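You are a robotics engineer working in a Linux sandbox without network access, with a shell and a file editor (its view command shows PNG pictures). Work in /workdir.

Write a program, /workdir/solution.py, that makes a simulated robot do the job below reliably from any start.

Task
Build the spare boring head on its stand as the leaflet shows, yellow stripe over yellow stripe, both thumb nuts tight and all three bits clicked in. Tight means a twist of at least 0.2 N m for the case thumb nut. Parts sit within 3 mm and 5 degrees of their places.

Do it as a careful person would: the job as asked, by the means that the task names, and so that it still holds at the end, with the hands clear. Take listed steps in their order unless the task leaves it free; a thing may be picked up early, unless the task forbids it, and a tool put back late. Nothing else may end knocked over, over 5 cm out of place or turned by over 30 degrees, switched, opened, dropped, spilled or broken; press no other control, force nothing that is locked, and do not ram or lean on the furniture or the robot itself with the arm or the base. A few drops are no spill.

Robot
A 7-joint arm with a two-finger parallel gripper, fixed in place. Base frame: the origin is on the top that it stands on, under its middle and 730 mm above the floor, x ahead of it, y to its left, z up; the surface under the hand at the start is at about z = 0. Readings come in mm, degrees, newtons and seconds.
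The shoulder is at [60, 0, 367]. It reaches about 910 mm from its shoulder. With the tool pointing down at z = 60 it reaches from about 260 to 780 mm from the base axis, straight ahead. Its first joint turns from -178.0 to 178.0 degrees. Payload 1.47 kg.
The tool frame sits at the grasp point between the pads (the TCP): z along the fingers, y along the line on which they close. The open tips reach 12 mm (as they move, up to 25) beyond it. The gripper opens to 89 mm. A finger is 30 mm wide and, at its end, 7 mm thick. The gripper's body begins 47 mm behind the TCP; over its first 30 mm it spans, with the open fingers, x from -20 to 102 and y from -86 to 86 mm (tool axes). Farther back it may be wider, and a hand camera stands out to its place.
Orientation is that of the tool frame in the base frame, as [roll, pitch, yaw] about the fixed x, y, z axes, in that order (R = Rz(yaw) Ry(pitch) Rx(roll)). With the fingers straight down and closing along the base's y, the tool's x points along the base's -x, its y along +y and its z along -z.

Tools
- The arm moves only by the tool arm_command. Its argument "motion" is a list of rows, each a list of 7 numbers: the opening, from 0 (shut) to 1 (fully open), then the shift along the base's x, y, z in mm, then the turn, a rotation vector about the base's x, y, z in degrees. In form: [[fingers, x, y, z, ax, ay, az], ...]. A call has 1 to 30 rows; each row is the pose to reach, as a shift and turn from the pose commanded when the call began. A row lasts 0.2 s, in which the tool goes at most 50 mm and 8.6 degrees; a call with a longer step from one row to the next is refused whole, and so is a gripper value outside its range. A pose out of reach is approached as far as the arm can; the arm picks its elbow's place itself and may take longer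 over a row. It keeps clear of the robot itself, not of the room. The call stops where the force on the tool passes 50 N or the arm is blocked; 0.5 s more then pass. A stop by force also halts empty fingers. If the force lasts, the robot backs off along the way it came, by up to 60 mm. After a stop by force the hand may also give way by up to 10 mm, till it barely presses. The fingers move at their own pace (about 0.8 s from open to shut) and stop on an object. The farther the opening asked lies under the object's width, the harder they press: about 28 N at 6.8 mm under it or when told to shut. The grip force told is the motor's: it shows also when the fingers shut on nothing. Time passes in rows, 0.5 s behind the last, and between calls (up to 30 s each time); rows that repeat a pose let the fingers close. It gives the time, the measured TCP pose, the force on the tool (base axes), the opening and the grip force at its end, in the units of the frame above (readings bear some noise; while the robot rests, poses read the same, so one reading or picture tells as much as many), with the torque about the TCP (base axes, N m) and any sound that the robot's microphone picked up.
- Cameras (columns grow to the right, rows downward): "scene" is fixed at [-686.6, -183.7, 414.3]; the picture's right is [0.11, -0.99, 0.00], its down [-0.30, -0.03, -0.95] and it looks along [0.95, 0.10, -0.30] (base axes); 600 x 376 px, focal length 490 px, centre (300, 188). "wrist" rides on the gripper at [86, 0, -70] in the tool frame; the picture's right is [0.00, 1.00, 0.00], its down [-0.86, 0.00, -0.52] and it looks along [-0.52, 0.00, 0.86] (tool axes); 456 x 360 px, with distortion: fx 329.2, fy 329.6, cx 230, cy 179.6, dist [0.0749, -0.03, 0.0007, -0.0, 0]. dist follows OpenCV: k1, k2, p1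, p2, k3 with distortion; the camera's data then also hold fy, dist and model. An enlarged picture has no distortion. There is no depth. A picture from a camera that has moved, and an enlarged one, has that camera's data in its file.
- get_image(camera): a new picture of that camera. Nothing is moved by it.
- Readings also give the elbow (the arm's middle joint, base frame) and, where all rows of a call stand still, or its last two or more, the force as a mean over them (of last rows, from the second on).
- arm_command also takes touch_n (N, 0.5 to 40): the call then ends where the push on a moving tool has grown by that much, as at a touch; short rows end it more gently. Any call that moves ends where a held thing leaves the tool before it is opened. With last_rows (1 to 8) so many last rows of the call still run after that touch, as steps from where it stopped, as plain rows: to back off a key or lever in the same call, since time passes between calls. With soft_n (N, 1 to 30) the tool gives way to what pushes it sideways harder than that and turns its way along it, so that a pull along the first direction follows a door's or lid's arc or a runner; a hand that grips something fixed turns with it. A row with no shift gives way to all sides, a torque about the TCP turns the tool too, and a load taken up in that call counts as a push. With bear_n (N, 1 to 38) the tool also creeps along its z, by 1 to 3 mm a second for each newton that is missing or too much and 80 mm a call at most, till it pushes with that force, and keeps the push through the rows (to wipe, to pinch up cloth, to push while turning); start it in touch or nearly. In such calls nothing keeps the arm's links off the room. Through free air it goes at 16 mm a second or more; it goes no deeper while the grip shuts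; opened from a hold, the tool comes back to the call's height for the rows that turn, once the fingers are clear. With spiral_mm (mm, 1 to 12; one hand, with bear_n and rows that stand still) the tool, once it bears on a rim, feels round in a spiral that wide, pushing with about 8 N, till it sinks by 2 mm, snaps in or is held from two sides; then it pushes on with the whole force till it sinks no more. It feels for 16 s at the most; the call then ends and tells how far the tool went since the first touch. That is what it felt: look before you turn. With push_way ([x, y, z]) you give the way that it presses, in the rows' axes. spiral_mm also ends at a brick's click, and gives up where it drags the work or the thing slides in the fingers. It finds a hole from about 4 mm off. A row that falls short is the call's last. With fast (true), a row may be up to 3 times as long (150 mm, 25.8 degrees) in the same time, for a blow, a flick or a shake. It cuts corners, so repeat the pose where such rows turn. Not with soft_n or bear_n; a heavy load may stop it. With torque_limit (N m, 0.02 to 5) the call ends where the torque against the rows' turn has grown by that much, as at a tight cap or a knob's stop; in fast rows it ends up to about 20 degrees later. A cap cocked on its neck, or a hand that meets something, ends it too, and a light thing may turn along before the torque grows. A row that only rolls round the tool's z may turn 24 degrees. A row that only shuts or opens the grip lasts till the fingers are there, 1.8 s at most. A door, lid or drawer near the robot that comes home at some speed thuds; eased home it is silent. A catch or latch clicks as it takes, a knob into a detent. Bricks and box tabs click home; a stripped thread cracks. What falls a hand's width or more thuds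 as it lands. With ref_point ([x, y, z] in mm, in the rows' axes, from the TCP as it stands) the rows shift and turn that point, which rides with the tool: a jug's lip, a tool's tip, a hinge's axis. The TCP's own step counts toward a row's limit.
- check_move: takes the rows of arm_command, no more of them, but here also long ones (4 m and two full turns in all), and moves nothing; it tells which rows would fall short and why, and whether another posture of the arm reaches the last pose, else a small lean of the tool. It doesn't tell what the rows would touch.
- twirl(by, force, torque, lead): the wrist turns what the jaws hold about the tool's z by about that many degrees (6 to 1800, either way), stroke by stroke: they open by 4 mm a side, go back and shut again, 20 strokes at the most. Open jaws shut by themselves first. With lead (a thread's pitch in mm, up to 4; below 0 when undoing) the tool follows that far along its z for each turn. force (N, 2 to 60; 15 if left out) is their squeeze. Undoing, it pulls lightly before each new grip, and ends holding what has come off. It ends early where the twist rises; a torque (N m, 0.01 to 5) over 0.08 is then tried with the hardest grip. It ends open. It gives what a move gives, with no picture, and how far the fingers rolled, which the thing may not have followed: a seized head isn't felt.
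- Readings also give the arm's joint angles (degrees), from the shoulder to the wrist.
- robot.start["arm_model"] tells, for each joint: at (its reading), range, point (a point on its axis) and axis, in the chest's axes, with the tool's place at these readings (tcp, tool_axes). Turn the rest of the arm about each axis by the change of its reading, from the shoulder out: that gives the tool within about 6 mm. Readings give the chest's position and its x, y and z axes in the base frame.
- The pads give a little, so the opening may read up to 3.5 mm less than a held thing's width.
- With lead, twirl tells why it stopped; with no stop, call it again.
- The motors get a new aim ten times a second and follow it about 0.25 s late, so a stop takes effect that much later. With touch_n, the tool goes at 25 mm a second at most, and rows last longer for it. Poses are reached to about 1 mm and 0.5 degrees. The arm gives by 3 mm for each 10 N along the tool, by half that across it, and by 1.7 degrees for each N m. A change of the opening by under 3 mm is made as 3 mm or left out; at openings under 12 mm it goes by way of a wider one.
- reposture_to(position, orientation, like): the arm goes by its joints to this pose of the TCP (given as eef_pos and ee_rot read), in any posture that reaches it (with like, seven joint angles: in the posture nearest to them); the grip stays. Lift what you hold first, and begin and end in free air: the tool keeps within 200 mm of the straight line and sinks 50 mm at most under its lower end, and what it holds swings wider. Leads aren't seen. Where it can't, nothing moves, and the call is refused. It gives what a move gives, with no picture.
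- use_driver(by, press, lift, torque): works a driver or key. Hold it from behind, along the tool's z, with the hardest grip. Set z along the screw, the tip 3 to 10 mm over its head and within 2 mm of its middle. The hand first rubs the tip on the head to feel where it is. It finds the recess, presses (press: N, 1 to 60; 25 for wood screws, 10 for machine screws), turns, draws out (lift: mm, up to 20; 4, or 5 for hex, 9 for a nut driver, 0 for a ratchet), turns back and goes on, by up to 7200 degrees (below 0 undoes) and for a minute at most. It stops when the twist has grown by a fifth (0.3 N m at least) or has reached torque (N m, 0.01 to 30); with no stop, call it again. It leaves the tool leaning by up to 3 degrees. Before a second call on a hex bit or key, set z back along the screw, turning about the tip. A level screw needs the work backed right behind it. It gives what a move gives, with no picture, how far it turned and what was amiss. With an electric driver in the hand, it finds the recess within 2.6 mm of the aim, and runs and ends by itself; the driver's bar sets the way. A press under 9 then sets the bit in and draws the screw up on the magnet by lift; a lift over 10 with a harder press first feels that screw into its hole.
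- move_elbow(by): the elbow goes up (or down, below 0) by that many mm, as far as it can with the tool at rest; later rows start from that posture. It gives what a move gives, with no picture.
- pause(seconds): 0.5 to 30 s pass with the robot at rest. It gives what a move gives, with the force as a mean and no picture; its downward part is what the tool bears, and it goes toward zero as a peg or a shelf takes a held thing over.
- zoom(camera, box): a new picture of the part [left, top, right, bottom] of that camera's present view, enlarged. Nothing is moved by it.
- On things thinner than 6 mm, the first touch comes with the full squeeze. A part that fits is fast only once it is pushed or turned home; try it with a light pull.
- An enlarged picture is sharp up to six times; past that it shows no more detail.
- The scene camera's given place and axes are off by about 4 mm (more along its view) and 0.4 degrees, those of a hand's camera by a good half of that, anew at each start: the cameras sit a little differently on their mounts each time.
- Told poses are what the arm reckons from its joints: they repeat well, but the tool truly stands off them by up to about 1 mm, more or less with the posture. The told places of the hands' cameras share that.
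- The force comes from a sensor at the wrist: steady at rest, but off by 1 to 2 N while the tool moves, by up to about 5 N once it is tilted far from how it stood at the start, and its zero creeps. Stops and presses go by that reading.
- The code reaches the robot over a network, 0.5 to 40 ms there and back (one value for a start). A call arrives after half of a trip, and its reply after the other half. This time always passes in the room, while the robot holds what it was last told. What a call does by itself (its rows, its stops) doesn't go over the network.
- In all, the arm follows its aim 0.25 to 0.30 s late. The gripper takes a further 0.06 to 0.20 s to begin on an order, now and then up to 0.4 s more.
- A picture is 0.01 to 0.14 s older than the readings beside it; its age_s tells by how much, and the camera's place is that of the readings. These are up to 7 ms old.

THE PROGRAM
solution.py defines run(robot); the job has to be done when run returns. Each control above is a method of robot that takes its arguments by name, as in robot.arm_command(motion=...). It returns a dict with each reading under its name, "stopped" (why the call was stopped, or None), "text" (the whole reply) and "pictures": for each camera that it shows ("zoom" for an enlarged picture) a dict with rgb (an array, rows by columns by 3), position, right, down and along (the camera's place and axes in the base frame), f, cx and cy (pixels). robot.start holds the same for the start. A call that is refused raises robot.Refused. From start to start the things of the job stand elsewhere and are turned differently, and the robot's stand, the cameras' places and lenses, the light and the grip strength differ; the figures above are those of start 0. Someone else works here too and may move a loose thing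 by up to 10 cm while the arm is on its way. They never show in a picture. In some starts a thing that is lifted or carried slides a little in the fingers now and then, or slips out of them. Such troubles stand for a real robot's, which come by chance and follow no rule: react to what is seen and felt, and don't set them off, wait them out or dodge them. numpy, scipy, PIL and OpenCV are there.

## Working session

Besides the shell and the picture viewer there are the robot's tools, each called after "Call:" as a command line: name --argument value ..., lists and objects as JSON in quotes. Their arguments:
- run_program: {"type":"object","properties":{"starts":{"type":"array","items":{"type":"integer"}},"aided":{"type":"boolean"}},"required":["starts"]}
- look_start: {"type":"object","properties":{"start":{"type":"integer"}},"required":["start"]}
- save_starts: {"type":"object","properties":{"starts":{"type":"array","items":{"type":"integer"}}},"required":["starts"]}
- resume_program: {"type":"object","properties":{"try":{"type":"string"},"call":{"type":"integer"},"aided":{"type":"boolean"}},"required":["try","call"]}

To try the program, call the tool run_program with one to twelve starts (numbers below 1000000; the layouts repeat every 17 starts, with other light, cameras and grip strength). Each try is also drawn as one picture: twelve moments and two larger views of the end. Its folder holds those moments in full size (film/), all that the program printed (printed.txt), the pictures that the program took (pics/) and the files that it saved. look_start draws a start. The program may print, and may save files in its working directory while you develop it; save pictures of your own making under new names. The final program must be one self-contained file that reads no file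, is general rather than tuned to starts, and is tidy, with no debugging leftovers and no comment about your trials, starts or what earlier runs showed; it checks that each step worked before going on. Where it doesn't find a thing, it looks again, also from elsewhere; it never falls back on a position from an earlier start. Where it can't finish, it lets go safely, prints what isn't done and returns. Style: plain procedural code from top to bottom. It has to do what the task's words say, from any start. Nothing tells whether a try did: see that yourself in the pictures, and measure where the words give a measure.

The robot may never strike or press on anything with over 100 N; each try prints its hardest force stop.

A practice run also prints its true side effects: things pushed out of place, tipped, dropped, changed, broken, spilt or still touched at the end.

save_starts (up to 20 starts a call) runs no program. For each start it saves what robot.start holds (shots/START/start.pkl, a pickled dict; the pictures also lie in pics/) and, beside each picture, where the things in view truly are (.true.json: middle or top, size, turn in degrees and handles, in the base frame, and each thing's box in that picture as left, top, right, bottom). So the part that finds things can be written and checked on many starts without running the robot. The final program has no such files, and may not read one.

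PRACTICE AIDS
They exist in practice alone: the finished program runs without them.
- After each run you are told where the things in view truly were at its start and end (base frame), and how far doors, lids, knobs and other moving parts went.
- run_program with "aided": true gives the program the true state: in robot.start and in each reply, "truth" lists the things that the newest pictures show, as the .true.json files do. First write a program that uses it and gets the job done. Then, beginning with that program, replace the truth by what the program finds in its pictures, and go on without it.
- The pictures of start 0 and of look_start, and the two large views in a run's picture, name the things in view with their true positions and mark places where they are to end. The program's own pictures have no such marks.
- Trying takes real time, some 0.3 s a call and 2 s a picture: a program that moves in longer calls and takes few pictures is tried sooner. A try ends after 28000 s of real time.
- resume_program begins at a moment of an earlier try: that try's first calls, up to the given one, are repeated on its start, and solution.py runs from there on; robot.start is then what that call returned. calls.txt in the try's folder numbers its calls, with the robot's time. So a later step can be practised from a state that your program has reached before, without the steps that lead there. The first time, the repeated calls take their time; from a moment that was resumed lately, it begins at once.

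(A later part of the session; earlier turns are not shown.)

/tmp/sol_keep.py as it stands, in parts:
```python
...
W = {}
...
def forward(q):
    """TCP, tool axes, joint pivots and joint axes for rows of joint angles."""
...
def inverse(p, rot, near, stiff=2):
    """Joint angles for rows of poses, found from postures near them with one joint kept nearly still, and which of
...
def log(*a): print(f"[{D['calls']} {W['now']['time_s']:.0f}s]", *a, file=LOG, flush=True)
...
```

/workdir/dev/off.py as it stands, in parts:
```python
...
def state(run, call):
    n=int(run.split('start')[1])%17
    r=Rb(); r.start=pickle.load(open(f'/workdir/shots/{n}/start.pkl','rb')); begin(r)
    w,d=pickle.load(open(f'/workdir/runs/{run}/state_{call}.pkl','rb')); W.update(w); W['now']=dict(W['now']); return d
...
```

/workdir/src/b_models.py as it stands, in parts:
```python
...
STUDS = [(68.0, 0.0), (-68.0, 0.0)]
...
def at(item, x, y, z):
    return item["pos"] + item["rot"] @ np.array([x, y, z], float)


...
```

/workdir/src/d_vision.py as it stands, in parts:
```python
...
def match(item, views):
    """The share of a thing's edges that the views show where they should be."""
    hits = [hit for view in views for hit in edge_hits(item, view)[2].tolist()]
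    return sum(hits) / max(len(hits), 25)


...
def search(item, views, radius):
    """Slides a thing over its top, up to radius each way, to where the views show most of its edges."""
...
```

```bash
cd /workdir; cat src/j_seat.py src/k_run.py; cat dev/w.py dev/off.py dev/lg.sh dev/lc.sh
```

```text
# ---------------------------------------------------------------- getting a part home in its seat

def sideways():
    return felt() * [1.0, 1.0, 0.0]


def snapped():
    return "snap" in W["heard"]


def tool_height():
    return W["now"]["eef_pos"][2]


def push(force, floor):
    """Pushes straight down with a growing force, at most till the TCP is down at floor or a bit snaps in. It gives way
    to side loads, and makes up for the arm's creeping outward under load."""
    allowed = felt()[2]
    for _ in range(36):
        if snapped() or felt()[2] > force - 1.5 or tool_height() < floor:
            break
        wanted = min(force, max(felt()[2], 0.0) + 7.0)
        if not shift(0.33 * (felt()[2] - wanted) * UP + 0.16 * (allowed - wanted) * outward() + 0.16 * sideways(), rest=2):
            break
        allowed = wanted


def wobble(force, lean, pivot):
    """Bears down while the tool's axis goes round a point on a narrow cone."""
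    phase, on = np.arange(1, 31) * np.pi / 3, np.r_[np.ones(28), 0.0, 0.0]
    rows = np.zeros((30, 7))
    rows[:, 0], rows[:, 1:4] = opening_of(None), 0.16 * ((felt()[2] - force) * outward() + sideways())
    rows[:, 4], rows[:, 5] = lean * on * np.cos(phase), lean * on * np.sin(phase)
    command(rows, bear_n=force, push_way=[0.0, 0.0, -1.0], ref_point=(pivot - measured_pose()[0]).tolist())
    W["aim"] = measured_pose()


def feel_for_hole():
    rows = [[opening_of(None), 0.0, 0.0, 0.0, 0.0, 0.0, 0.0]] * 3
    command(rows, bear_n=9.0, spiral_mm=4.0, push_way=[0.0, 0.0, -1.0])
    W["aim"] = measured_pose()


def dab_for_hole(goal, rim):
    """Sets the held part down lightly at points all round until it sinks. Sliding would tip it in a slanting grip."""
    start = measured_pose()[0] + 4.0 * UP
    for step in [radius * heading(angle) for radius, apart in ((2.0, 60), (3.8, 30)) for angle in range(0, 360, apart)] + [None]:
        move(np.r_[W["aim"][0][:2], start[2]], rest=0)
        move(start if step is None else start + step)
        shift(-9.0 * UP, pace=1.0, touch_n=3.0, rest=2)
        if height_above(goal) > rim:
            push(6.0, tool_height() - 3.0)
        if height_above(goal) < rim or not holding():
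            break


def work_down(goal):
    """Lowers the held part into or onto its seat as far as the grip can push it. Tells whether it got past the rim."""
    slanting = angle_between(W["aim"][1][:, 2], -UP) > 8.0 and goal["kind"] != "case"
    kind, rim, idle = goal["kind"], goal["travel"] - (3.3 if slanting else 2.0), 0
    while idle < 3 and holding() and height_above(goal) > 0.8 and not snapped():
        start = height_above(goal)
        shift(-min(start + 1.5, 56.0) * UP, pace=2.0, touch_n=4.0, rest=2)
        caught = height_above(goal)
        if caught < 0.8 or not holding():
            break
        push(15.0 if caught < rim else 7.0 if slanting else 9.0, tool_height() - min(caught, 3.0))
        if height_above(goal) > rim and slanting:
            dab_for_hole(goal, rim)
            idle += 1
        elif height_above(goal) > rim:
            feel_for_hole()
        elif height_above(goal) > max(0.8, caught - 2.5) and not snapped():
            wobble(14.0, 0.4 if kind == "case" else 1.5, middle(in_hand()))
            idle += 3 if kind == "bearing" else 1
        relax()
        idle += start - height_above(goal) < 1.0
    return holding() and height_above(goal) < rim


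def height_in_seat(seat):
    """How far above its place a part stands in its seat; None if it isn't there. Where a look from the hand's present
    place leaves a doubt, it looks from two more."""
    kind, highest = seat["kind"], seat["travel"] + 3.0
    item = dict(thing(kind, seat["pos"], seat["rot"]), behind=solids_near(seat) if kind in SHAPES else [])
    spot = middle(item) + highest / 3 * UP
    radius = (SHAPES[kind]["length"] if kind in SHAPES else 170.0) / 2 + highest / 3 + 12.0
    for look, enough in ((lambda: [close_view(spot, radius)], 0.55), (lambda: close_looks(spot, radius), 0.38)):
        views = look()
        guesses = sorted((dict(item, pos=item["pos"] + height * UP) for height in np.arange(-1.0, highest, 0.7)),
                         key=lambda guess: -match(guess, views))
        seen = max((fit(guess, views, (0.02, 0.02, 2.0, 0, 0, 0), 1.0) for guess in guesses[:3]), key=lambda guess: guess["match"])
        colour = colour_match(seen, views) if kind in ("bush", "bearing", "nut", "drill") else 1.0
        if seen["match"] * colour > enough * (0.8 if kind in ("case", "cup bit") else 1.0):
            return seen["pos"][2] - seat["pos"][2]
    return None


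def askew_in(seat):
    """The part that stands askew in the mouth of a seat, or None."""
    kind, mouth = seat["kind"], along(seat, seat["travel"] - 3.0)
    views = close_looks(mouth + SHAPES[kind]["length"] / 2 * UP, SHAPES[kind]["length"] / 2 + 22.0)
    guesses = [dict(thing(kind, mouth, about_z(yaw) @ turn([0.0, tilt, 0.0])), behind=solids_near(seat))
               for tilt in (6, 12, 18, 25, 32) for yaw in range(0, 360, 15)]
    guesses.sort(key=lambda guess: -match(guess, views))
    fits = [fit(guess, views, (2, 2, 2, 4, 4, 0), 2.0) for guess in guesses[:6]]
    scores = [guess["match"] * likeness(guess, views) for guess in fits]
    return fits[np.argmax(scores)] if max(scores) > 0.5 else None


def press(seat, height, force):
    """Presses on a part's top with the fingertips: shut, or astride what stands out of it."""
    kind = seat["kind"]
    width = {"bearing": 15.6, "cup bit": 12.0, "case": 26.0}.get(kind, 0.0)
    top = along(seat, {"case": 40.0, "cup bit": 54.0}.get(kind) or SHAPES[kind]["length"])
    home = top + fingertip(width) * UP
    others = obstacles(*[item for item in W["things"][1:] if np.linalg.norm((item["pos"] - seat["pos"])[:2]) < 4])
    yaws = bearing_of(seat["rot"][:, 0]) + (np.array([0.0, 180.0]) if kind == "case" else SPINS)
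    rot = np.array([pointing_down(yaw) for yaw in yaws])
    costs = rate_poses(np.tile(home + 0.5 * UP, (len(rot), 1)), rot, [width], others, [(height + 45.0) * UP], 0.3)
    rot = rot[np.argmin(costs + np.abs(wrap(yaws - bearing_of(measured_pose()[1][:, 0]))) / 90)]
    set_fingers(width)
    if np.isinf(costs.min()) or not travel(home + (max(height, 22.0 * (kind == "bearing")) + 30.0) * UP, rot, home + 0.5 * UP):
        return
    tare()
    if move(home + (height + 4.0) * UP, rot, pace=3.0, touch_n=4.0):
        shift(-(height + 6.0) * UP, pace=1.5, touch_n=3.0, rest=2)
    push(force, home[2] - 4.0)
    for _ in range(3):
        if tool_height() - home[2] < 2.0 or kind not in ("bearing", "case"):
            break
        wobble(24.0, 3.5 if kind == "bearing" else 1.0, measured_pose()[0] - (fingertip(width) + 6.0) * UP)
        push(force, home[2] - 4.0)
    relax()
    shift((home[2] + 50.0 - tool_height()) * UP, pace=18.0)


def drive_home(seat):
    """Checks how deep a part sits and presses it on until it is home. Gives its last height, None if it is gone."""
    height = height_in_seat(seat)
    for force, enough in ((34.0, 1.0), (45.0, 1.3), (45.0, 1.8)):
        if height is not None and height > enough:
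            press(seat, height, force)
            height = height_in_seat(seat)
    return height


def click_in(seat):
    """Pushes the held bit down until it snaps in, if need be with the fingertips on its top. Tells whether it did."""
    push(24.0, tool_height() - height_above(seat) - 3.0)
    relax()
    let_go(W["held width"] + 6.0)
    for _ in range(2):
        height = None if snapped() else height_in_seat(seat)
        if height is not None:
            press(seat, height, 47.0)
    return snapped()


# ---------------------------------------------------------------- the thumb nuts

PITCH = 1.25


def allow_for_turning(seat):
    """Notes in a nut's seat the spin from which the hand can turn farthest clockwise, and how far that is."""
    rolls = np.arange(-156.0, 157.0, 12.0)
    spins = bearing_of(seat["pos"] - COLUMN) - rolls - bearing_of(seat["rot"][:, 0])
    p, rot = tool_poses(seat, grips_for("nut", 0)[0][0], spins)
    free = np.isfinite(rate_poses(p, rot, [26.0, 35.0], obstacles(seat), [50 * UP], 1.2))
    runs = [(count, -abs(rolls[k] + 6 * count), k) for k in range(len(rolls)) for count in range(1, 15)
            if k + count < len(rolls) and free[k:k + count + 1].all()]
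    count, _, first = max(runs, default=(2, 0, len(rolls) // 2))
    seat.update(spins=[spins[first]], span=12.0 * count)


def stroke(angle, pace=24.0, **options):
    """Turns the held nut clockwise and follows it down its thread. Tells whether the twist ended that."""
    count = int(np.ceil(abs(angle) / pace))
    shares = np.minimum(np.arange(1, count + 2) / count, 1.0)
    rows = np.zeros((len(shares), 7))
    rows[:, 3], rows[:, 6] = -shares * angle * PITCH / 360.0, -shares * angle
    reply = command(rows, **options)
    W["aim"] = measured_pose()
    return "torque grew" in reply["text"]


def fresh_hold(p, rot):
    """Opens the fingers round a nut, rolls the hand back to a pose and shuts them again."""
    set_fingers(34.0)
    start, start_rot = W["aim"]
    angle = (bearing_of(rot[:, 0]) - bearing_of(start_rot[:, 0]) + 90.0) % 360.0 - 90.0
    shares = np.linspace(0, 1, int(abs(angle) / 23.0) + 2)[1:]
    command([[opening_of(None), 0.0, 0.0, 0.0, 0.0, 0.0, share * angle] for share in shares])
    W["aim"] = measured_pose()
    move(p, rot, rest=0)
    tare()
    set_fingers(0.0)


def screw_down(seat):
    """Runs the held nut down its stud and tightens it. Tells whether it bore 0.32 N m twice over."""
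    p, rot = (part[0] for part in tool_poses(seat, grips_for("nut", 0)[0][0], seat["spins"]))
    shift(-(height_above(seat) - 3.0) * UP, pace=1.0, touch_n=2.5, rest=2)
    stroke(seat["span"], 12.0, bear_n=4.0)
    relax()
    stops = 0
    for _ in range(int(4600 / seat["span"])):
        fresh_hold(p, rot)
        if not holding():
            break
        p = p + 0.12 * sideways()
        ended = stroke(min(seat["span"], 48.0), 4.0, torque_limit=0.32) if stops else stroke(seat["span"], torque_limit=0.15)
        stops = stops + 1 if ended else 0
        if stops == 3:
            break
    let_go(34.0)
    return stops == 3


# ---------------------------------------------------------------- the whole job

def begin(robot):
    W.clear()
    W.update({"robot": robot, "now": robot.start, "heard": "", "free force": np.zeros(3), "shut": False, "held": None,
              "full width": robot.start["grip_width"], "mount error": np.zeros(6), "things": [], "walls": [],
              "balked": [], "tried in vain": []})
    W["aim"] = measured_pose()
    learn_arm(robot.start)


def learn_room():
    """Finds the stand, the leaflet and the walls. Tells whether the hand may now move about."""
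    azimuth = np.clip(bearing_of(measured_pose()[0] - COLUMN), -50, 50)
    views = []
    for _ in range(3):
        views += look_round(azimuth)
        W["stand"] = find_stand(views) if views else None
        leaflet = W["stand"] and find_leaflet(views)
        if leaflet:
            W["things"] = [W["stand"], leaflet]
            find_walls(views)
            find_slabs(views)
            return True
        azimuth -= np.copysign(20, azimuth)
    return False


def find_slabs(views):
    for kind in ("spindle holder", "bit holder", "case"):
        known = [item for item in W["things"] if item["kind"] == kind]
        slab = None if known and "seat" in known[0] else find_slab(kind, views)
        if slab:
            forget(*known)
            W["things"].append(slab)


def calibrate():
    """Looks at the stand from right above it, at two heights and with the hand turned four ways. That gives the
    camera's place on the hand, and the stand's place as the arm reckons it there."""
    stand, views = W["stand"], []
    azimuth = bearing_of(stand["pos"] - COLUMN)
    for height, rolls in ((270.0, (-135, -45, 45, 135)), (165.0, (135, 45, -45, -135))):
        views += [wide_view() for roll in rolls 
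                  if travel(at(stand, 0, 0, height), pointing_down(azimuth + roll), at(stand, 0, 0, 100))]
    if len(views) > 2:
        stand.update(settle(stand, views, True))
    return len(views) > 2 and stand["match"] > 0.5


def learn_bench():
    cells = bench_cells()
    views = survey(cells)
    W["things"][1] = find_leaflet(views) or W["things"][1]
    find_walls(views)
    find_slabs(views)
    take_stock(views, bench_cells(), 4)


def plan_clearing(item, seat, least):
    """A move that takes a neighbour out of a part's way, if it is the neighbours that hinder; else None."""
    known, spot = W["things"], middle(item)
    near = [other for other in loose_parts() if other is not item and np.linalg.norm(middle(other) - spot) < 90]
    forget(*near)
    helps = near and plan_next_move(item, seat, least)
    W["things"] = known
    for other in sorted(near, key=lambda other: np.linalg.norm(middle(other) - spot)) if helps else []:
        standing = other["rot"][2, 2] > 0.99 and other["kind"] != "drill"
        plan = plan_move(other, bench_goals(other, 0.0 if standing else SHAPES[other["kind"]]["lies"]), LEANS, least)
        if plan:
            return plan
    return None


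def next_plan(seat):
    """The best next move of a loose part of the seat's kind. Failing that, a part that is in the way is moved off;
    failing that too, the fingers may brush past things."""
    parts = sorted(loose(seat["kind"]), key=lambda item: (item.get("troubles", 0), -round(item["rot"][2, 2], 1)))
    for least, planner, item in itertools.product((1.2, 0.0, -1.5), (plan_next_move, plan_clearing), parts):
        plan = planner(item, seat, least)
        if plan:
            return plan
    return None


def finish(seat, goal):
    """Brings the part that the hand holds over its seat home and makes sure of it. Tells whether it is done."""
    kind = seat["kind"]
    if kind != "nut" and not work_down(goal):
        return False
    W["things"].append(seat)
    if kind in ("drill", "cup bit"):
        if click_in(seat):
            return True
        height = height_in_seat(seat)
    elif kind == "nut":
        tight, height = screw_down(seat), height_in_seat(seat)
        if height is not None and height < 8.0:
            seat["stuck"] = not tight or height > 3.0
            return not seat["stuck"]
    else:
        relax()
        let_go(W["held width"] + 5.5)
        height = drive_home(seat)
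        if height is not None and height < 2.4:
            return True
    forget(seat)
    part = thing(kind, along(seat, height), seat["rot"]) if height is not None else kind in SHAPES and askew_in(seat)
    if part:
        W["things"].append(dict(part, sure=True, sunk=True, troubles=-9))
    else:
        look_for(kind, along(seat, seat["travel"]))
    return False


def fill(seat):
    """Fetches a part for a seat and fits it. Tells whether that worked."""
    kind = seat["kind"]
    if kind == "nut":
        allow_for_turning(seat)
    for _ in range(16):
        if seat.get("stuck") or not (loose(kind) or look_for(kind)):
            break
        plan = next_plan(seat)
        if not plan and not (kind in SHAPES and missing(kind) and look_for(kind)):
            break
        if not (plan and take(plan)):
            continue
        W["heard"] = ""
        if carry(plan):
            if "seat" not in plan["goal"]:
                set_down(plan)
            elif finish(seat, plan["goal"]):
                return True
        if W["held"]:
            look_for(plan["item"]["kind"], put_aside(plan))
    return False


# The leaflet's steps: the part, its places on the stand, the height of its lower end when it is home and when it
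# first meets its seat, and how far above that end the fingertips have to stay.
STEPS = [("pin", DOWELS, 44.0, BLOCK_TOP, 13.0), ("bush", BORES, 47.0, BLOCK_TOP, 10.0),
         ("drive spindle", BORES[:1], 42.0, 65.0, 0.0), ("side spindle", BORES[1:], 51.0, 65.0, 0.0),
         ("bearing", BORES, 76.0, 110.0, 0.0), ("case", [(0.0, 0.0)], BLOCK_TOP, STUD_TOP, 0.0),
         ("nut", STUDS, CASE_TOP, STUD_TOP, 0.0), ("drill", BORES[1:], 91.0, 110.0, 21.0),
         ("cup bit", BORES[:1], 91.0, 110.0, 21.0)]


def all_seats():
    return [dict(thing(kind, at(W["stand"], x, y, z), W["stand"]["rot"]), seat=True, travel=mouth - z, drop=0.0, tips=tips)
            for kind, places, z, mouth, tips in STEPS for x, y in places]


def withdraw():
    p, rot = measured_pose()
    if p[2] < 260.0:
        travel(np.r_[p[:2], 280.0], pointing_down(bearing_of(rot[:, 0]))) or back_off(60.0)


def run(robot):
    begin(robot)
    if not (learn_room() and calibrate()):
        print("Not done: the stand and its leaflet were not found, so nothing was built.")
        return
    learn_bench()
    seats = all_seats()
    while seats and fill(seats[0]):
        seats.pop(0)
    withdraw()
    print("Not done: " + ", ".join(seat["kind"] for seat in seats) if seats else "The boring head is built.")
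import pickle, time, copy
RESUME = None
np.set_printoptions(suppress=True, precision=1, linewidth=200)
D = dict(calls=0, truth=[], t0=time.time(), stand=None, n=0, fits=[])
LOG = open('log.txt', 'a')
NAMES = {'bronze bush': 'bush', 'needle bearing': 'bearing', 'dowel pin': 'pin', 'gear case': 'case', 'case thumb nut': 'nut', 'dowel drill': 'drill', 'hinge cup bit': 'cup bit'}
def log(*a): print(f"[{D['calls']} {W['now']['time_s']:.0f}s]", *a, file=LOG, flush=True)
class Proxy:
    def __init__(s, r): s.r = r; s.start = r.start; s.Refused = r.Refused
    def __getattr__(s, n):
        def f(**k):
            D['calls'] += 1
            try: r = getattr(s.r, n)(**k)
            except s.Refused as e: log('   REFUSED', n, str(e)[:150]); raise
            if n == 'zoom' and r.get('truth'):
                D['truth'] = r['truth']
                for t in r['truth']:
                    if 'stand' in t['name']: D['stand'] = t
            if n != 'zoom':
                ex = [l[:170] for l in r['text'].split('\n') if not l.startswith(('chest', 'elbow', 'joint', 'time_s', 'eef', 'ee_rot', 'ft_force', 'moment', 'grip_', 'stops so', 'mean f', 'truth'))]
                ex = ['touch' if 'as much as was asked' in l else l for l in ex]
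                log('     .', n[:3], {a: b for a, b in k.items() if a in ('touch_n', 'bear_n', 'torque_limit', 'spiral_mm')} or '', r['eef_pos'], 'F', (np.array(r['ft_force']) - W['free force']), 'Mz', r['moment'][2], 'w', r['grip_width'],
                    *(['q', np.round(r['joint angles']).astype(int), 'dq', round(np.abs(np.array(k['like']) - r['joint angles']).max())] if n[:3] == 'rep' else []), *ex)
            return r
        return f
def true_near(item):
    T = [t for t in D['truth'] if NAMES.get(t['name'], t['name']) == item['kind']]
    c = middle(item) - (20 * item['rot'][:, 2] if item['kind'] == 'case' else 0)
    if not T: return ''
    t = min(T, key=lambda t: np.linalg.norm(t['centre'] - c))
    return f"true-est {np.array(t['centre']) - c} tilt {t.get('tilt')} vs {angle_between(item['rot'][:, 2], UP):.1f}" + (f" yaw {wrap(t['yaw'] + 180 - bearing_of(item['rot'][:, 0])):.2f}" if item['kind'] == 'case' else '')
def snap(name, items, view):
    im = view['rgb'].copy()
    for it, col in zip(items, ((0, 255, 0), (255, 0, 255))):
        for u in project(view, visible_edges(it, view, max(0.7, 3 * pixel_size(view, middle(it))))[0]):
            im[int(np.clip(round(u[1]), 0, im.shape[0] - 1)), int(np.clip(round(u[0]), 0, im.shape[1] - 1))] = col
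    cv2.imwrite(f"v{D['calls']:04d}_{name}.jpg", im[..., ::-1])
def wrapf(name, after=None, before=None):
    f = globals()[name]
    def g(*a, **k):
        if before: before(*a, **k)
        r = f(*a, **k)
        if after: after(r, *a, **k)
        return r
    globals()[name] = g
def save(tag):
    def clean(v): return {k: x for k, x in v.items()}
    pickle.dump(({k: v for k, v in W.items() if k not in ('robot', 'now')}, {k: v for k, v in D.items() if k not in ('view', 'fits', 'nom')}), open(f"state_{D['calls']}.pkl", 'wb')); log('STATE', tag, f"real {time.time() - D['t0']:.0f}")
def b_fill(seat): save(f"{D['n']} {seat['kind']}")
def a_fill(r, seat): D['n'] += bool(r); log('FILLED' if r else 'FAILED', seat['kind'])
wrapf('fill', a_fill, b_fill)
wrapf('next_plan', lambda p, s: log(' plan', p and (p['item']['kind'], middle(p['item']), round(angle_between(p['item']['rot'][:, 2], UP)), p['grip'], 'seat' in p['goal'], round(p['cost'], 1))))
wrapf('look_again', lambda r, it: log('  look', r and (round(r['match'], 2), middle(r) - middle(it), true_near(r))))
wrapf('close_view', lambda v, *a: D.update(view=v))
wrapf('fit', lambda r, *a, **k: D['fits'].append(r))
def b_hold(): D['nom'] = in_hand(); D['fits'] = []
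def a_hold(r):
    part, seen = D['nom'], max(D['fits'], key=lambda f: f['match']); log('  hold', r, round(seen['match'], 2), len(D['fits']), 'fit-nom', seen['pos'] - part['pos'], round(angle_between(seen['rot'][:, 2], part['rot'][:, 2]), 1), 'NOM', true_near(part), 'NOW', true_near(in_hand())); snap('hold', [seen, part], D['view'])
    pickle.dump((part, {k: v for k, v in D['view'].items() if k != 'soft'}, W['mount error'], measured_pose(), D['truth']), open(f"hold_{D['calls']}.pkl", 'wb'))
wrapf('check_hold', a_hold, b_hold)
def a_height(r, seat):
    seen = max(D['fits'], key=lambda f: f['match']); log('  height', r and round(r, 1), round(seen['match'], 2), 'SEAT', true_near(seat)); snap('height', [seen], D['view'])
wrapf('height_in_seat', a_height, lambda seat: D.update(fits=[]))
for n in ('take', 'carry', 'work_down', 'press', 'click_in', 'screw_down', 'look_for', 'put_aside', 'inspect', 'calibrate'):
    wrapf(n, lambda r, *a, n=n, **k: log('  ' + n, r))
wrapf('wobble', lambda r, *a: log('    wobbled to', round(in_hand()['pos'][2], 1) if W['held'] else W['now']['eef_pos']))
wrapf('travel', lambda r, *a: r or log('  travel FAILED', a[0]))
wrapf('learn_bench', lambda r: log('BENCH', W['mount error'], 'stand', W['stand']['pos'], round(bearing_of(W['stand']['rot'][:, 0]), 2), round(W['stand']['match'], 2), D['stand'] and (D['stand']['centre'], D['stand']['yaw']), len(loose_parts()), [(t['kind'][:3], round(t['match'], 2)) for t in loose_parts() if t['match'] < .6]))
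STOP = 99
_run = run
def run(robot):
    if RESUME is None and STOP == 99:
        W['now'] = robot.start; W['free force'] = np.zeros(3); _run(Proxy(robot)); log('END'); return
    begin(Proxy(robot))
    if RESUME:
        w, d = pickle.load(open(RESUME, 'rb')); W.update(w); D.update(d, t0=time.time())
    else:
        learn_room(); calibrate(); learn_bench()
    seats = all_seats()[D['n']:STOP]
    while seats and fill(seats[0]): seats.pop(0)
    save('end'); print('left', len(seats))
exec(open('/workdir/dev/lib.py').read())
class Rb: pass
def state(run, call):
    n=int(run.split('start')[1])%17
    r=Rb(); r.start=pickle.load(open(f'/workdir/shots/{n}/start.pkl','rb')); begin(r)
    w,d=pickle.load(open(f'/workdir/runs/{run}/state_{call}.pkl','rb')); W.update(w); W['now']=dict(W['now']); return d
def setq(q,width=None):
    p,rot,_,_=forward(np.array(q,float)); W['now'].update({'joint angles':list(q),'eef_pos':p[0].tolist(),'ee_rot':Rotation.from_matrix(rot[0]).as_euler('xyz',degrees=True).tolist()}); W['aim']=p[0],rot[0]
    if width: W['now']['grip_width']=width
def pics_of(run, first=0, last=10**9):
    """all zoom pictures of a run: (number, view)"""
    out=[]
    for f in sorted(glob.glob(f'/workdir/runs/{run}/pics/*_zoom.png'), key=lambda f:int(f.split('/')[-1].split('_')[0])):
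        k=int(f.split('/')[-1].split('_')[0])
        if first<=k<=last: out.append((k,f))
    return out
def crops(run, spot, radius=45, size=300, most=12, first=0, last=10**9):
    found=[]
    for k,f in pics_of(run, first, last):
        d=json.load(open(f[:-4]+'.json')); l=np.array([d['right'],d['down'],d['along']])@(np.array(spot)-d['position'])
        if l[2]<50: continue
        u=l[:2]/l[2]*d['f']+[d['cx'],d['cy']]
        if 30<u[0]<426 and 30<u[1]<330: found.append((l[2]/d['f'],k,f,u))
    ims=[]
    for s,k,f,u in sorted(found)[:most]:
        im=cv2.imread(f)[...,::-1]; z=size/(2*radius/s)
        M=np.array([[z,0,size/2-z*u[0]],[0,z,size/2-z*u[1]]]); c=cv2.warpAffine(im,M,(size,size),flags=cv2.INTER_CUBIC)
        cv2.putText(c,f'{k} {s:.2f}',(4,14),0,.5,(0,255,0),1); ims.append(c)
    return ims
def views_of(run, first=0, last=10**9, width=88.8):
    """(number, view, wide?) for all looks of a run"""
    P=pics_of(run,first,last); out=[]; i=0
    while i<len(P):
        ds=[json.load(open(f[:-4]+'.json')) for k,f in P[i:i+4]]
        if len(ds)==4 and all(np.allclose(d['position'],ds[0]['position'],atol=1) and abs(d['f']-ds[0]['f'])<60 for d in ds):
            out.append((P[i][0],join_tiles([dict(d,rgb=cv2.imread(f)[...,::-1].copy()) for d,(k,f) in zip(ds,P[i:i+4])],width),True)); i+=4
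        else: out.append((P[i][0],loadpic(P[i][1],width),False)); i+=1
    return out
#!/bin/bash
grep -v '      \.' /workdir/runs/${1/_/_start}/log.txt | grep -v -E "take True|carry True|work_down True|look \(|STATE" | sed 's/np.float64//g; s/array//g; s/  */ /g; s/true-est//g' | cut -c1-${2:-150}
#!/bin/bash
awk -F'[][ ]' "\$2>=$2 && \$2<=$3" /workdir/runs/${1/_/_start}/log.txt | sed 's/      \. arm//; s/np.float64//g; s/array//g; s/  */ /g; s/; the commanded pose is now the measured one//' | cut -c1-${4:-170}
```

```bash
cd /workdir; dev/lc.sh 045_13 566 580 220; echo; dev/lc.sh 045_12 333 348 220; grep -n "^ *57[4-6]\b" runs/045_start13/calls.txt | cut -c1-400; cat dev/t14.py
```

```text
[566 707s] [260.6, 300.0, 162.8] F [-0.2 0.2 0.2] Mz -0.01 w 30.5
[567 711s] . rep [198.2, 66.4, 97.0] F [ 0.2 -0.1 0.1] Mz -0.02 w 30.5 q [ 79 -64 -90 177 -80 71 50] dq 5
[568 713s] look (0.88, ([-0.7, -0.2, -0. ]), 'true-est [-0.2 -0.4 0.2] tilt 0 vs 0.0')
[569 713s] [197.7, 66.5, 97.1] F [-0.4 0.3 0.2] Mz 0.0 w 30.5
[570 714s] {'touch_n': 6.0} [187.4, 61.9, 31.1] F [ 0.1 -0.1 0. ] Mz -0.01 w 30.5
[571 718s] {'touch_n': 3.0} [187.4, 61.9, 28.0] F [ 0.2 -0.1 0.3] Mz -0.03 w 30.5
[572 720s] [186.8, 60.8, 27.8] F [ 0.2 -0.3 0.2] Mz -0.01 w 20.9
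[573 721s] [186.9, 61.4, 49.8] F [ 0. 0. -0.1] Mz -0.01 w 20.9
[574 722s] [187.0, 61.1, 77.7] F [ 0.4 -0.2 -0.2] Mz -0.01 w 20.9
[574 724s] take True
[575 724s] . rep [249.1, 364.8, 126.7] F [ 3.8 -5.5 4.8] Mz -0.06 w 20.4 q [ 80 17 -16 132 4 42 -6] dq 45 stopped: the force on the tool passed its limit at 65 N (the readings are from after the stop)
[575 727s] travel FAILED [ 9.2 580.3 58. ]
[576 727s] . rep [249.1, 365.3, 197.3] F [ 0.6 -0.1 0. ] Mz -0.02 w 20.4 q [ 80 8 -17 129 0 54 -3] dq 2
[577 728s] . rep [10.6, 580.0, 57.7] F [ 0.1 -0.3 -0.1] Mz 0.0 w 20.4 q [95 50 -1 88 6 51 18] dq 1
[578 730s] hold True 0.77 1 fit-nom [-0. -0.1 0.7] 1.2 NOM true-est [-0.8 -2.6 -1.7] tilt 2 vs 0.1 NOW true-est [-0.8 -2.6 -1.7] tilt 2 vs 0.1
[579 730s] [10.3, 580.3, 50.3] F [ 0.5 -0.3 0. ] Mz -0.01 w 20.4
[580 732s] {'touch_n': 5.0} [10.4, 580.0, 30.8] F [-0.4 0.2 -0.1] Mz 0.01 w 20.4
[580 734s] carry True

[333 484s] . rep [15.6, 502.4, 175.4] F [ 0.5 0.4 -0.2] Mz 0.01 w 18.9 q [ 92 16 3 125 -2 34 2] dq 1
[334 486s] . rep [20.9, 444.0, 78.5] F [-0.7 -0.4 0.3] Mz -0.1 w 18.9 q [ 95 42 0 154 0 -61 0] dq 0
[335 488s] look (0.72, ([ 0.7, -0.7, -0. ]), 'true-est [-0.2 0.7 0. ] tilt 90 vs 90.0')
[336 488s] [22.1, 444.0, 78.1] F [-0.7 -0.4 0.1] Mz -0.1 w 18.9
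[337 490s] {'touch_n': 6.0} [18.0, 490.2, 30.7] F [0.1 0.3 0.2] Mz -0.07 w 18.9
[338 493s] {'touch_n': 3.0} [17.2, 492.2, 28.8] F [-0.5 0.2 0.4] Mz -0.14 w 18.9
[339 495s] {'touch_n': 2.5} [17.2, 492.2, 27.5] F [-0.5 0.1 0.7] Mz -0.15 w 18.9 touch
[340 496s] [17.2, 492.1, 27.4] F [-0.4 0.1 0.2] Mz -0.14 w 8.0
[341 498s] [17.0, 491.8, 50.1] F [-0. 0.8 -0.5] Mz -0.09 w 8.0
[342 499s] [17.2, 491.7, 77.6] F [0.3 0.2 0.3] Mz -0.07 w 8.0
[342 500s] take True
[343 500s] . rep [245.3, 474.2, 131.9] F [-3.5 0.5 0.6] Mz 0.0 w 8.0 q [ 76 22 -9 142 -13 -12 16] dq 94 stopped: the force on the tool passed its limit at 64 N (the readings are from after the stop)
[343 502s] travel FAILED [293.9 448.2 115.2]
[343 502s] carry False
[344 502s] [245.8, 473.4, 171.4] F [0.7 0.1 0.2] Mz -0.01 w 8.0
[345 504s] . rep [16.6, 492.8, 78.7] F [-0. 0.3 0.4] Mz -0.08 w 8.0 q [ 94 42 2 146 1 -53 -2] dq 1
[346 506s] {'touch_n': 2.0} [16.8, 493.7, 27.7] F [-0. -0.2 1. ] Mz -0.09 w 8.0 touch
[347 512s] [16.8, 493.7, 27.8] F [0.4 0.2 1.2] Mz -0.09 w 16.1
[348 513s] [19.5, 461.6, 59.7] F [-0. 0. 0.4] Mz -0.1 w 16.1
[348 514s] put_aside [ 15.5 508.9 12. ]
574:574 723.6 s arm_command
575:575 726.9 s reposture_to
576:576 728.1 s reposture_to
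import sys
SRC=open('/workdir/dev/t13.py').read()
I=SRC.index('drops=int')
exec(SRC[:I])
_rt=route_to
def names(q):
    out=[]
    for t in W['things']+[dict(kind='wall',s=W['walls']),dict(kind='plate',s=[ROBOT_PLATE]),dict(kind='col',s=[ROBOT_COLUMN]),dict(kind='bench',s=[BENCH_TOP]),dict(kind='post',s=ROBOT_BODY[3:])]:
        s=t.get('s') if 's' in t else solids_of(t)
        out.append((round(float(body_gap(q[None],s)[0]),1),t['kind'],round(float(arm_gap(q[None],s)[0]))))
    return sorted(out)[:2]
def route_to(goal,solids):
    sys.stdout.flush()
    r=_rt(goal,solids)
    if r is None:
        here=joints(); print('FAIL here',here.round(),forward(here)[0][0].round(),names(here),'goal',goal.round(),forward(goal)[0][0].round(),names(goal),W['held'] and W['held']['kind'])
        for nm,q0 in (('here',here),('goal',goal)):
            e=body_gap(q0[None],solids)[0]; best=[]
            for way in ways_out(q0):
                if not way or abs(forward(way[-1])[0][0,2]-450)>2: continue
                R=[q0]+way; q=np.vstack([np.linspace(a,b,30) for a,b in zip(R[:-1],R[1:])]); g=body_gap(q,solids); away=np.linalg.norm(forward(q)[0]-forward(q0)[0],axis=1)
                d=g-np.minimum(e-3+.12*away,22); k=d.argmin(); best.append((round(d[k],1),round(g[k],1),round(away[k]),len(way),names(q[k])[0]))
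            print('   ',nm,sorted(best)[-1])
    return r
exec(SRC[I:])
```

```bash
cd /workdir; ls runs/045_start13 runs/045_start12 | head -80 | tr '\n' ' '; echo; head -3 runs/045_start13/calls.txt; cat dev/lib.py | head -60
```

```text
runs/045_start12: calls.txt film film.png hold_235.pkl hold_260.pkl hold_325.pkl hold_367.pkl hold_387.pkl log.txt pics printed.txt solution.py state_222.pkl state_401.pkl v0235_hold.jpg v0260_hold.jpg v0325_hold.jpg v0367_hold.jpg v0387_hold.jpg v0401_height.jpg  runs/045_start13: calls.txt film film.png hold_202.pkl hold_242.pkl hold_325.pkl hold_344.pkl hold_404.pkl hold_421.pkl hold_442.pkl hold_460.pkl hold_479.pkl hold_498.pkl hold_517.pkl hold_578.pkl hold_596.pkl hold_653.pkl hold_720.pkl hold_745.pkl hold_836.pkl hold_924.pkl hold_940.pkl hold_962.pkl log.txt pics printed.txt solution.py state_190.pkl state_229.pkl state_272.pkl state_331.pkl state_377.pkl state_430.pkl state_448.pkl state_466.pkl state_485.pkl state_565.pkl state_640.pkl state_705.pkl state_733.pkl state_823.pkl state_913.pkl state_929.pkl state_949.pkl v0202_hold.jpg v0229_height.jpg v0242_hold.jpg v0272_height.jpg v0325_hold.jpg v0331_height.jpg v0344_hold.jpg v0358_height.jpg v0377_height.jpg v0404_hold.jpg v0421_hold.jpg v0430_height.jpg v0442_hold.jpg 
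1 1.6 s reposture_to
2 1.6 s zoom
3 1.6 s zoom
import pickle,sys,time,glob,json
exec(''.join(open(f).read() for f in sorted(glob.glob('/workdir/src/*.py'))))
np.set_printoptions(suppress=True,precision=2,linewidth=170)
def draw(view,items,sc=1.0,col=(0,255,0)):
    im=cv2.resize(view['rgb'],None,fx=sc,fy=sc,interpolation=cv2.INTER_CUBIC).copy()
    for it in items:
        P,_=visible_edges(it,view,max(0.7,3*pixel_size(view,middle(it))/sc))
        for u in (project(view,P)+.5)*sc-.5: im[int(np.clip(round(u[1]),0,im.shape[0]-1)),int(np.clip(round(u[0]),0,im.shape[1]-1))]=col
    return im
def show(ims,cols,out='/workdir/pics/m.png'):
    h=max(i.shape[0] for i in ims); w=max(i.shape[1] for i in ims); M=np.zeros((h*((len(ims)+cols-1)//cols),w*cols,3),np.uint8)
    for k,i in enumerate(ims): M[k//cols*h:k//cols*h+i.shape[0],k%cols*w:k%cols*w+i.shape[1]]=i
    cv2.imwrite(out,M[...,::-1])
def loadpic(f,width=88.8):
    d=json.load(open(f[:-4]+'.json')); return make_view(cv2.imread(f)[...,::-1].copy(),d,d['f'],[d['cx'],d['cy']],width)
def yaw_of(it): return round(float(bearing_of(it['rot'][:,0])),1)
W['mount error']=np.zeros(6)
```

```bash
cd /workdir; grep -h REFUSED runs/04*/log.txt | cut -c1-260 | sed 's/^\[[0-9]* [0-9]*s\]//' | sort | uniq -c | sort -rn | head; grep -h "passed its limit" runs/0[34]*/log.txt | cut -c1-200
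```

```text
     91     REFUSED reposture_to it found no way there; nothing moved
[664 840s]      . arm {'bear_n': 24.0} [366.8, -90.0, 112.4] F [-0.2  0.5  2.1] Mz 0.03 w 14.7 stopped in row 17: the force on the tool passed its limit at 50 N (the readings are from after the stop);
[343 500s]      . rep  [245.3, 474.2, 131.9] F [-3.5  0.5  0.6] Mz 0.0 w 8.0 q [ 76  22  -9 142 -13 -12  16] dq 94 stopped: the force on the tool passed its limit at 64 N (the readings are from after 
[575 724s]      . rep  [249.1, 364.8, 126.7] F [ 3.8 -5.5  4.8] Mz -0.06 w 20.4 q [ 80  17 -16 132   4  42  -6] dq 45 stopped: the force on the tool passed its limit at 65 N (the readings are from aft
```

```bash
cd /workdir; cat > dev/t18.py <<'E'
exec(open('/workdir/dev/off.py').read())
def case(run,call,q0,p0,p1,like,stop):
    d=state(run,call)
    r0=forward(np.array(q0,float))[1][0]; q0=inverse(p0,r0,np.array(q0,float),None)[0][0]
    q1=np.array(like,float); stop=np.array(stop,float)
    print('q0',q0,'\nq1',q1,'\nstop',stop,forward(stop)[0], 'stand',W['stand']['pos'],[at(W['stand'],x,y,111) for x,y in STUDS])
    Q=np.linspace(q0,q1,11); P,Rr,_,_=forward(Q)
    a,b=P[0],P[-1]
    for q,p,r in zip(Q,P,Rr):
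        t=np.clip((p-a)@(b-a)/((b-a)@(b-a)),0,1)
        print(q.round(),p.round(),'off line',round(np.linalg.norm(a+t*(b-a)-p)),'z',r[:,2].round(2))
    p=forward(stop)[0][0]; t=(p-a)@(b-a)/((b-a)@(b-a)); print('stop t',t,'off',np.linalg.norm(a+t*(b-a)-p), forward(stop)[1][0][:,2])
case('045_start13',565,[79,-64,-90,177,-80,71,50],[187,61.1,77.7],None,[95,50,-1,88,6,51,18],[80,17,-16,132,4,42,-6])
E
python3 dev/t18.py; dev/lc.sh 045_12 349 402 200 | grep -E "rep|plan|hold" | head -30
```

```text
q0 [ 80.57 -61.63 -97.   177.43 -86.66  68.07  51.44] 
q1 [95. 50. -1. 88.  6. 51. 18.] 
stop [ 80.  17. -16. 132.   4.  42.  -6.] [[245.65 364.78 126.06]] stand [258.42 300.25   0.  ] [array([258.46, 368.25, 111.  ]), array([258.37, 232.25, 111.  ])]
[ 81. -62. -97. 177. -87.  68.  51.] [187.  61.  78.] off line 0 z [-0.16 -0.08 -0.98]
[ 82. -50. -87. 168. -77.  66.  48.] [260.  11.  99.] off line 91 z [-0.11 -0.23 -0.97]
[ 83. -39. -78. 160. -68.  65.  45.] [332.  -6. 143.] off line 173 z [-0.02 -0.33 -0.94]
[ 85. -28. -68. 151. -59.  63.  41.] [394.  17. 198.] off line 243 z [ 0.08 -0.4  -0.91]
[ 86. -17. -59. 142. -50.  61.  38.] [435.  81. 247.] off line 301 z [ 0.2  -0.42 -0.89]
[ 88.  -6. -49. 133. -40.  60.  35.] [448. 177. 277.] off line 348 z [ 0.3  -0.39 -0.87]
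[ 89.   5. -39. 124. -31.  58.  31.] [425. 291. 277.] off line 363 z [ 0.36 -0.33 -0.87]
[ 91.  17. -30. 115. -22.  56.  28.] [363. 403. 247.] off line 332 z [ 0.36 -0.26 -0.9 ]
[ 92.  28. -20. 106. -13.  54.  25.] [267. 495. 191.] off line 254 z [ 0.29 -0.19 -0.94]
[ 94.  39. -11.  97.  -3.  53.  21.] [143. 555. 123.] off line 138 z [ 0.15 -0.15 -0.98]
[95. 50. -1. 88.  6. 51. 18.] [  5. 580.  57.] off line 0 z [-0.06 -0.16 -0.99]
stop t 0.4818796477491144 off 166.58376693966437 [-0.05 -0.18 -0.98]
[350 516s] . rep [48.5, 508.6, 203.0] F [ 0.2 -0.2 -0.6] Mz 0.0 w 88.9 q [ 92 16 -1 118 0 46 91] dq 1
[351 519s] . rep [48.6, 508.6, 138.1] F [ 0.7 0. -0.8] Mz 0.0 w 88.9 q [ 91 24 0 120 0 37 91] dq 0
[353 520s] . rep [32.8, 571.6, 125.5] F [ 1.6 0.5 -1.1] Mz -0.02 w 88.9 q [90 45 2 84 3 66 14] dq 2
[354 522s] plan ('pin', ([ 16.3, 508.3, 3.7]), 90, ([85., 14., 3., 2.]), False, (14.1))
[356 542s] . rep [16.0, 512.9, 97.0] F [ 0.9 0.6 -0.7] Mz 0.01 w 17.5 q [ 95 32 0 113 0 39 0] dq 0
[365 555s] . rep [480.3, -5.1, 450.0] F [ 0.1 -0.3 0.8] Mz 0.0 w 8.0 q [ 4 -11 -4 109 -1 82 -122] dq 5
[366 558s] . rep [535.4, -0.6, 56.6] F [ 0.4 -0. 0.7] Mz 0.0 w 8.0 q [ -2 31 2 129 -14 18 -122] dq 2
[367 560s] hold True 0.66 1 fit-nom [ 0. -0. 0.3] 0.1 NOM true-est [0.1 0. 0. ] tilt 94 vs 89.8 NOW true-est [0.1 0. 0. ] tilt 94 vs 89.8
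[373 569s] plan ('pin', ([535., 0., 4.]), 90, ([-35. , 14. , -7. , -5.5]), True, (20.3))
[375 580s] . rep [479.7, 54.8, 354.7] F [ 0.8 0.9 -1.6] Mz -0.12 w 18.9 q [ 23 -19 6 145 -66 57 114] dq 1
[376 585s] . rep [479.2, 55.2, 66.9] F [ 1. 1. -1.] Mz -0.15 w 18.9 q [ 25 31 3 139 -100 54 167] dq 1
[385 599s] . rep [518.8, 13.0, 178.0] F [-0.2 0.2 -0.4] Mz -0.12 w 8.0 q [ 19 12 -1 143 -97 49 149] dq 0
[386 600s] . rep [293.1, 445.6, 121.4] F [-0.6 0.4 0.1] Mz 0.09 w 8.0 q [ 49 37 2 102 32 64 38] dq 2
[387 604s] hold True 0.78 5 fit-nom [-0.1 0. 1.8] 0.3 NOM true-est [1.7 0.3 1.2] tilt 178 vs 0.2 NOW true-est [ 1.7 0.3 -0.6] tilt 178 vs 0.5
[398 616s] . rep [303.7, 448.3, 189.1] F [ 0.6 -0.6 1.3] Mz 0.01 w 88.9 q [ 62 18 0 118 0 44 62] dq 1
[400 618s] . rep [287.3, 510.7, 176.8] F [ 0.4 -0.4 0.4] Mz -0.01 w 88.9 q [67 38 0 86 -2 71 -7] dq 0
[401 620s] plan None
[402 620s] . rep [287.0, 510.5, 280.1] F [ 0.4 -0.6 1. ] Mz 0.0 w 88.9 q [ 65 19 2 100 0 61 -9] dq 2
```

```bash
cd /workdir; dev/lg.sh 045_12 | sed -n 1,40p; ls runs/045_start12/pics | tail -5
```

```text
[85 43s] calibrate True
[86 44s] travel FAILED [-268.4 88. 325. ]
[166 134s] inspect True
[171 141s] inspect True
[178 155s] inspect True
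[183 169s] inspect True
[188 181s] inspect True
[193 192s] inspect True
[198 203s] inspect True
[203 216s] inspect True
[209 247s] inspect True
[212 256s] inspect True
[217 264s] inspect True
[222 273s] inspect True
[222 273s] BENCH [-0.3 -0.1 0.6 -0. 0.2 0. ] stand [258.1 398.5 0. ] 89.66 0.77 None 16 [('dri', (0.6)), ('bea', (0.59)), ('bea', (0.57)), ('dri', (0.
[222 273s] plan ('pin', ([211.6, 509.2, 10.2]), 63, ([-85., 14., 18., 2.]), False, (19.5))
[235 311s] hold True 0.66 1 fit-nom [-0. -0.1 0.2] 0.0 NOM  [ 1.9 0.1 -0.5] tilt 90 vs 90.2 NOW  [ 1.9 0.1 -0.5] tilt 90 vs 90.2
[241 320s] plan ('pin', ([395., 0., 4.]), 90, ([-50., 14., -5., -4.]), True, (22.8))
[244 329s] REFUSED reposture_to it found no way there; nothing moved
[246 331s] REFUSED reposture_to it found no way there; nothing moved
[248 332s] REFUSED reposture_to it found no way there; nothing moved
[248 332s] travel FAILED [335.3 0. 82.9]
[248 332s] take False
[248 332s] plan ('pin', ([395., 0., 4.]), 90, ([-85., 14., 0., 2.]), False, (12.5))
[260 358s] hold True 0.75 1 fit-nom [-0. 0.1 -0.6] 0.0 NOM  [-0.2 -0.8 -0.6] tilt 89 vs 90.0 NOW  [-0.2 -0.8 -0.6] tilt 89 vs 90.0
[266 366s] plan ('pin', ([500., 0., 4.]), 90, ([-40. , 14. , -6. , -5.5]), True, (18.4))
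[283 405s] inspect True
[304 422s] inspect True
[304 422s] look_for True
[304 422s] take False
[304 422s] plan ('pin', ([464.6, -54.2, 4.4]), 88, ([-40. , 14. , -7. , -3.2]), True, (15.5))
[307 435s] REFUSED reposture_to it found no way there; nothing moved
[309 437s] REFUSED reposture_to it found no way there; nothing moved
[311 438s] REFUSED reposture_to it found no way there; nothing moved
[311 438s] travel FAILED [396.5 -55.1 75.2]
[311 438s] take False
[311 438s] plan ('pin', ([464.6, -54.2, 4.4]), 88, ([-85., 14., 0., 2.]), False, (12.6))
[325 470s] hold True 0.72 1 fit-nom [ 0. -0.1 0.6] 0.4 NOM  [-0. -0. -0.3] tilt 91 vs 90.2 NOW  [-0. -0. -0.3] tilt 91 vs 90.2
[331 479s] plan ('pin', ([ 15.6, 508.1, 4. ]), 90, ([-45. , 14. , -7. , -3.2]), True, (20.6))
[343 502s] travel FAILED [293.9 448.2 115.2]
435_zoom.png
438_zoom.json
438_zoom.png
440_zoom.json
440_zoom.png
```

```bash
cd /workdir; cat > dev/t18.py <<'E'
exec(open('/workdir/dev/off.py').read())
import re
state('045_start13',565)
rows=[]
for run in sorted(glob.glob('/workdir/runs/04[345]_start*')):
    if not glob.glob(run+'/log.txt'): continue
    T={int(l.split()[0]):float(l.split()[1]) for l in open(run+'/calls.txt') if l[0].isdigit()}
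    prev=None
    for l in open(run+'/log.txt'):
        m=re.match(r'\[(\d+) \d+s\]\s+\. (\w+)',l)
        if not m: continue
        k=int(m.group(1))
        if m.group(2)=='rep':
            q=np.array(re.search(r' q \[(.*?)\]',l).group(1).split(),float)
            if prev is not None and prev[0]==k-1 and k in T:
                Q=np.linspace(prev[1],q,21); P=forward(Q)[0]; a,b=P[0],P[-1]
                t=np.clip((P-a)@(b-a)/((b-a)@(b-a)+1e-9),0,1); dev=np.linalg.norm(a+t[:,None]*(b-a)-P,axis=1).max(); sink=min(a[2],b[2])-P[:,2].min()
                rows.append((np.abs(q-prev[1]).max(),T[k]-T[k-1],dev,sink,np.linalg.norm(np.diff(P,axis=0),axis=1).sum(),k,run[-10:]))
            prev=(k,q)
A=np.array([r[:5] for r in rows]); print(len(A))
import matplotlib; matplotlib.use('Agg'); import matplotlib.pyplot as plt
fig,ax=plt.subplots(1,2,figsize=(14,6)); bad=(A[:,2]>200)|(A[:,3]>50)
ax[0].scatter(A[:,0],A[:,1],c=np.where(bad,'r','b'),s=8); ax[1].scatter(A[:,4],A[:,1],c=np.where(bad,'r','b'),s=8); plt.savefig('pics/m.png')
print(bad.sum(), np.percentile(A[:,2],[50,80,90,95]), np.percentile(A[:,3],[50,80,90,95,99]))
E
python3 dev/t18.py
```

```text
263Traceback (most recent call last):
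  File "/workdir/dev/t18.py", line 21, in <module>
    import matplotlib; matplotlib.use('Agg'); import matplotlib.pyplot as plt
    ^^^^^^^^^^^^^^^^^
ModuleNotFoundError: No module named 'matplotlib'
```

```bash
cd /workdir; sed -i '/matplotlib/d; /^fig,ax/d; /^ax\[0\]/d; /^print(bad/d' dev/t18.py; cat >> dev/t18.py <<'E'
bad=(A[:,2]>200)|(A[:,3]>50)
X=np.c_[A[:,0],A[:,4],np.ones(len(A))]
for r in sorted(rows,key=lambda r:-r[2])[:14]+[None]+sorted(rows,key=lambda r:-r[3])[:8]: print(r and np.round(r[:5],1), r and r[5:])
print(bad.sum(), np.percentile(A[:,2],[50,80,90,95]), np.percentile(A[:,3],[50,80,90,95,99]))
ok=A[(A[:,2]<100)&(A[:,3]<20)]; print(np.round(ok[np.argsort(ok[:,0])][::12],1))
E
python3 dev/t18.py
```

```text
263
[ 146.     1.   377.6    0.  1241.6] (401, '043_start9')
[  98.     3.7  267.8    0.  1086.1] (164, '43_start12')
[133.    1.2 237.3   0.  889.5] (743, '043_start9')
[102.    2.7 229.9   0.  891.6] (223, '43_start12')
[103.    1.2 225.4   0.  942.2] (324, '45_start12')
[ 88.    3.6 169.4   0.  789.8] (588, '043_start6')
[ 99.    0.  168.6   0.  756. ] (209, '043_start9')
[108.    3.7 164.    0.  729.5] (86, '043_start9')
[175.    0.  155.    0.  485.9] (1011, '043_start9')
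[ 65.    1.2 154.3   0.  577.7] (756, '043_start9')
[ 79.    2.6 151.2   0.  506.5] (697, '043_start9')
[110.    2.9 145.6   0.  645.5] (54, '043_start9')
[ 93.    0.  138.2   0.  637.5] (193, '043_start9')
[ 97.    3.5 135.1   0.  551.5] (304, '043_start9')
None None
[ 87.    1.1 124.4  36.9 509.7] (544, '043_start9')
[100.    0.1  28.9  25.1 117.8] (280, '45_start12')
[111.    0.1  28.9  24.2 123.5] (336, '043_start6')
[129.    1.2  38.6  17.7 508.4] (386, '45_start12')
[ 95.    1.4  48.9   7.4 162.6] (334, '45_start12')
[ 86.    1.7 110.2   1.1 602.2] (322, '043_start6')
[37.   1.5 11.8  0.4 44.1] (1084, '045_start2')
[  98.     3.7  267.8    0.  1086.1] (164, '43_start12')
5 [ 11.22  52.95  87.69 134.72] [ 0.    0.    0.    0.   20.14]
[[  4.    0.9   0.3   0.   28.1]
 [  8.    1.    1.4   0.   77.6]
 [  9.    1.7   1.    0.   54.7]
 [ 10.    0.9   1.9   0.   87.5]
 [ 11.    1.    2.2   0.   88.1]
 [ 13.    1.7   1.8   0.   71.9]
 [ 16.    1.2   3.1   0.   69.9]
 [ 20.    1.4   5.5   0.  101.9]
 [ 24.    1.2   6.8   0.  153.2]
 [ 27.    1.3   6.8   0.  145. ]
 [ 35.    2.2  37.8   0.  287.9]
 [ 41.    1.6   4.3   0.  111.3]
 [ 46.    1.7  54.9   0.  354.9]
 [ 50.    1.8  42.7   0.  371.6]
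 [ 57.    2.9  23.2   0.  303.2]
 [ 65.    2.   40.6   0.  320.2]
 [ 73.    1.   32.9   0.  343.9]
 [ 85.    2.8  63.4   0.  353.9]
 [103.    2.9  15.8   0.  211.5]
 [136.    1.8  11.    0.  148.8]]
```

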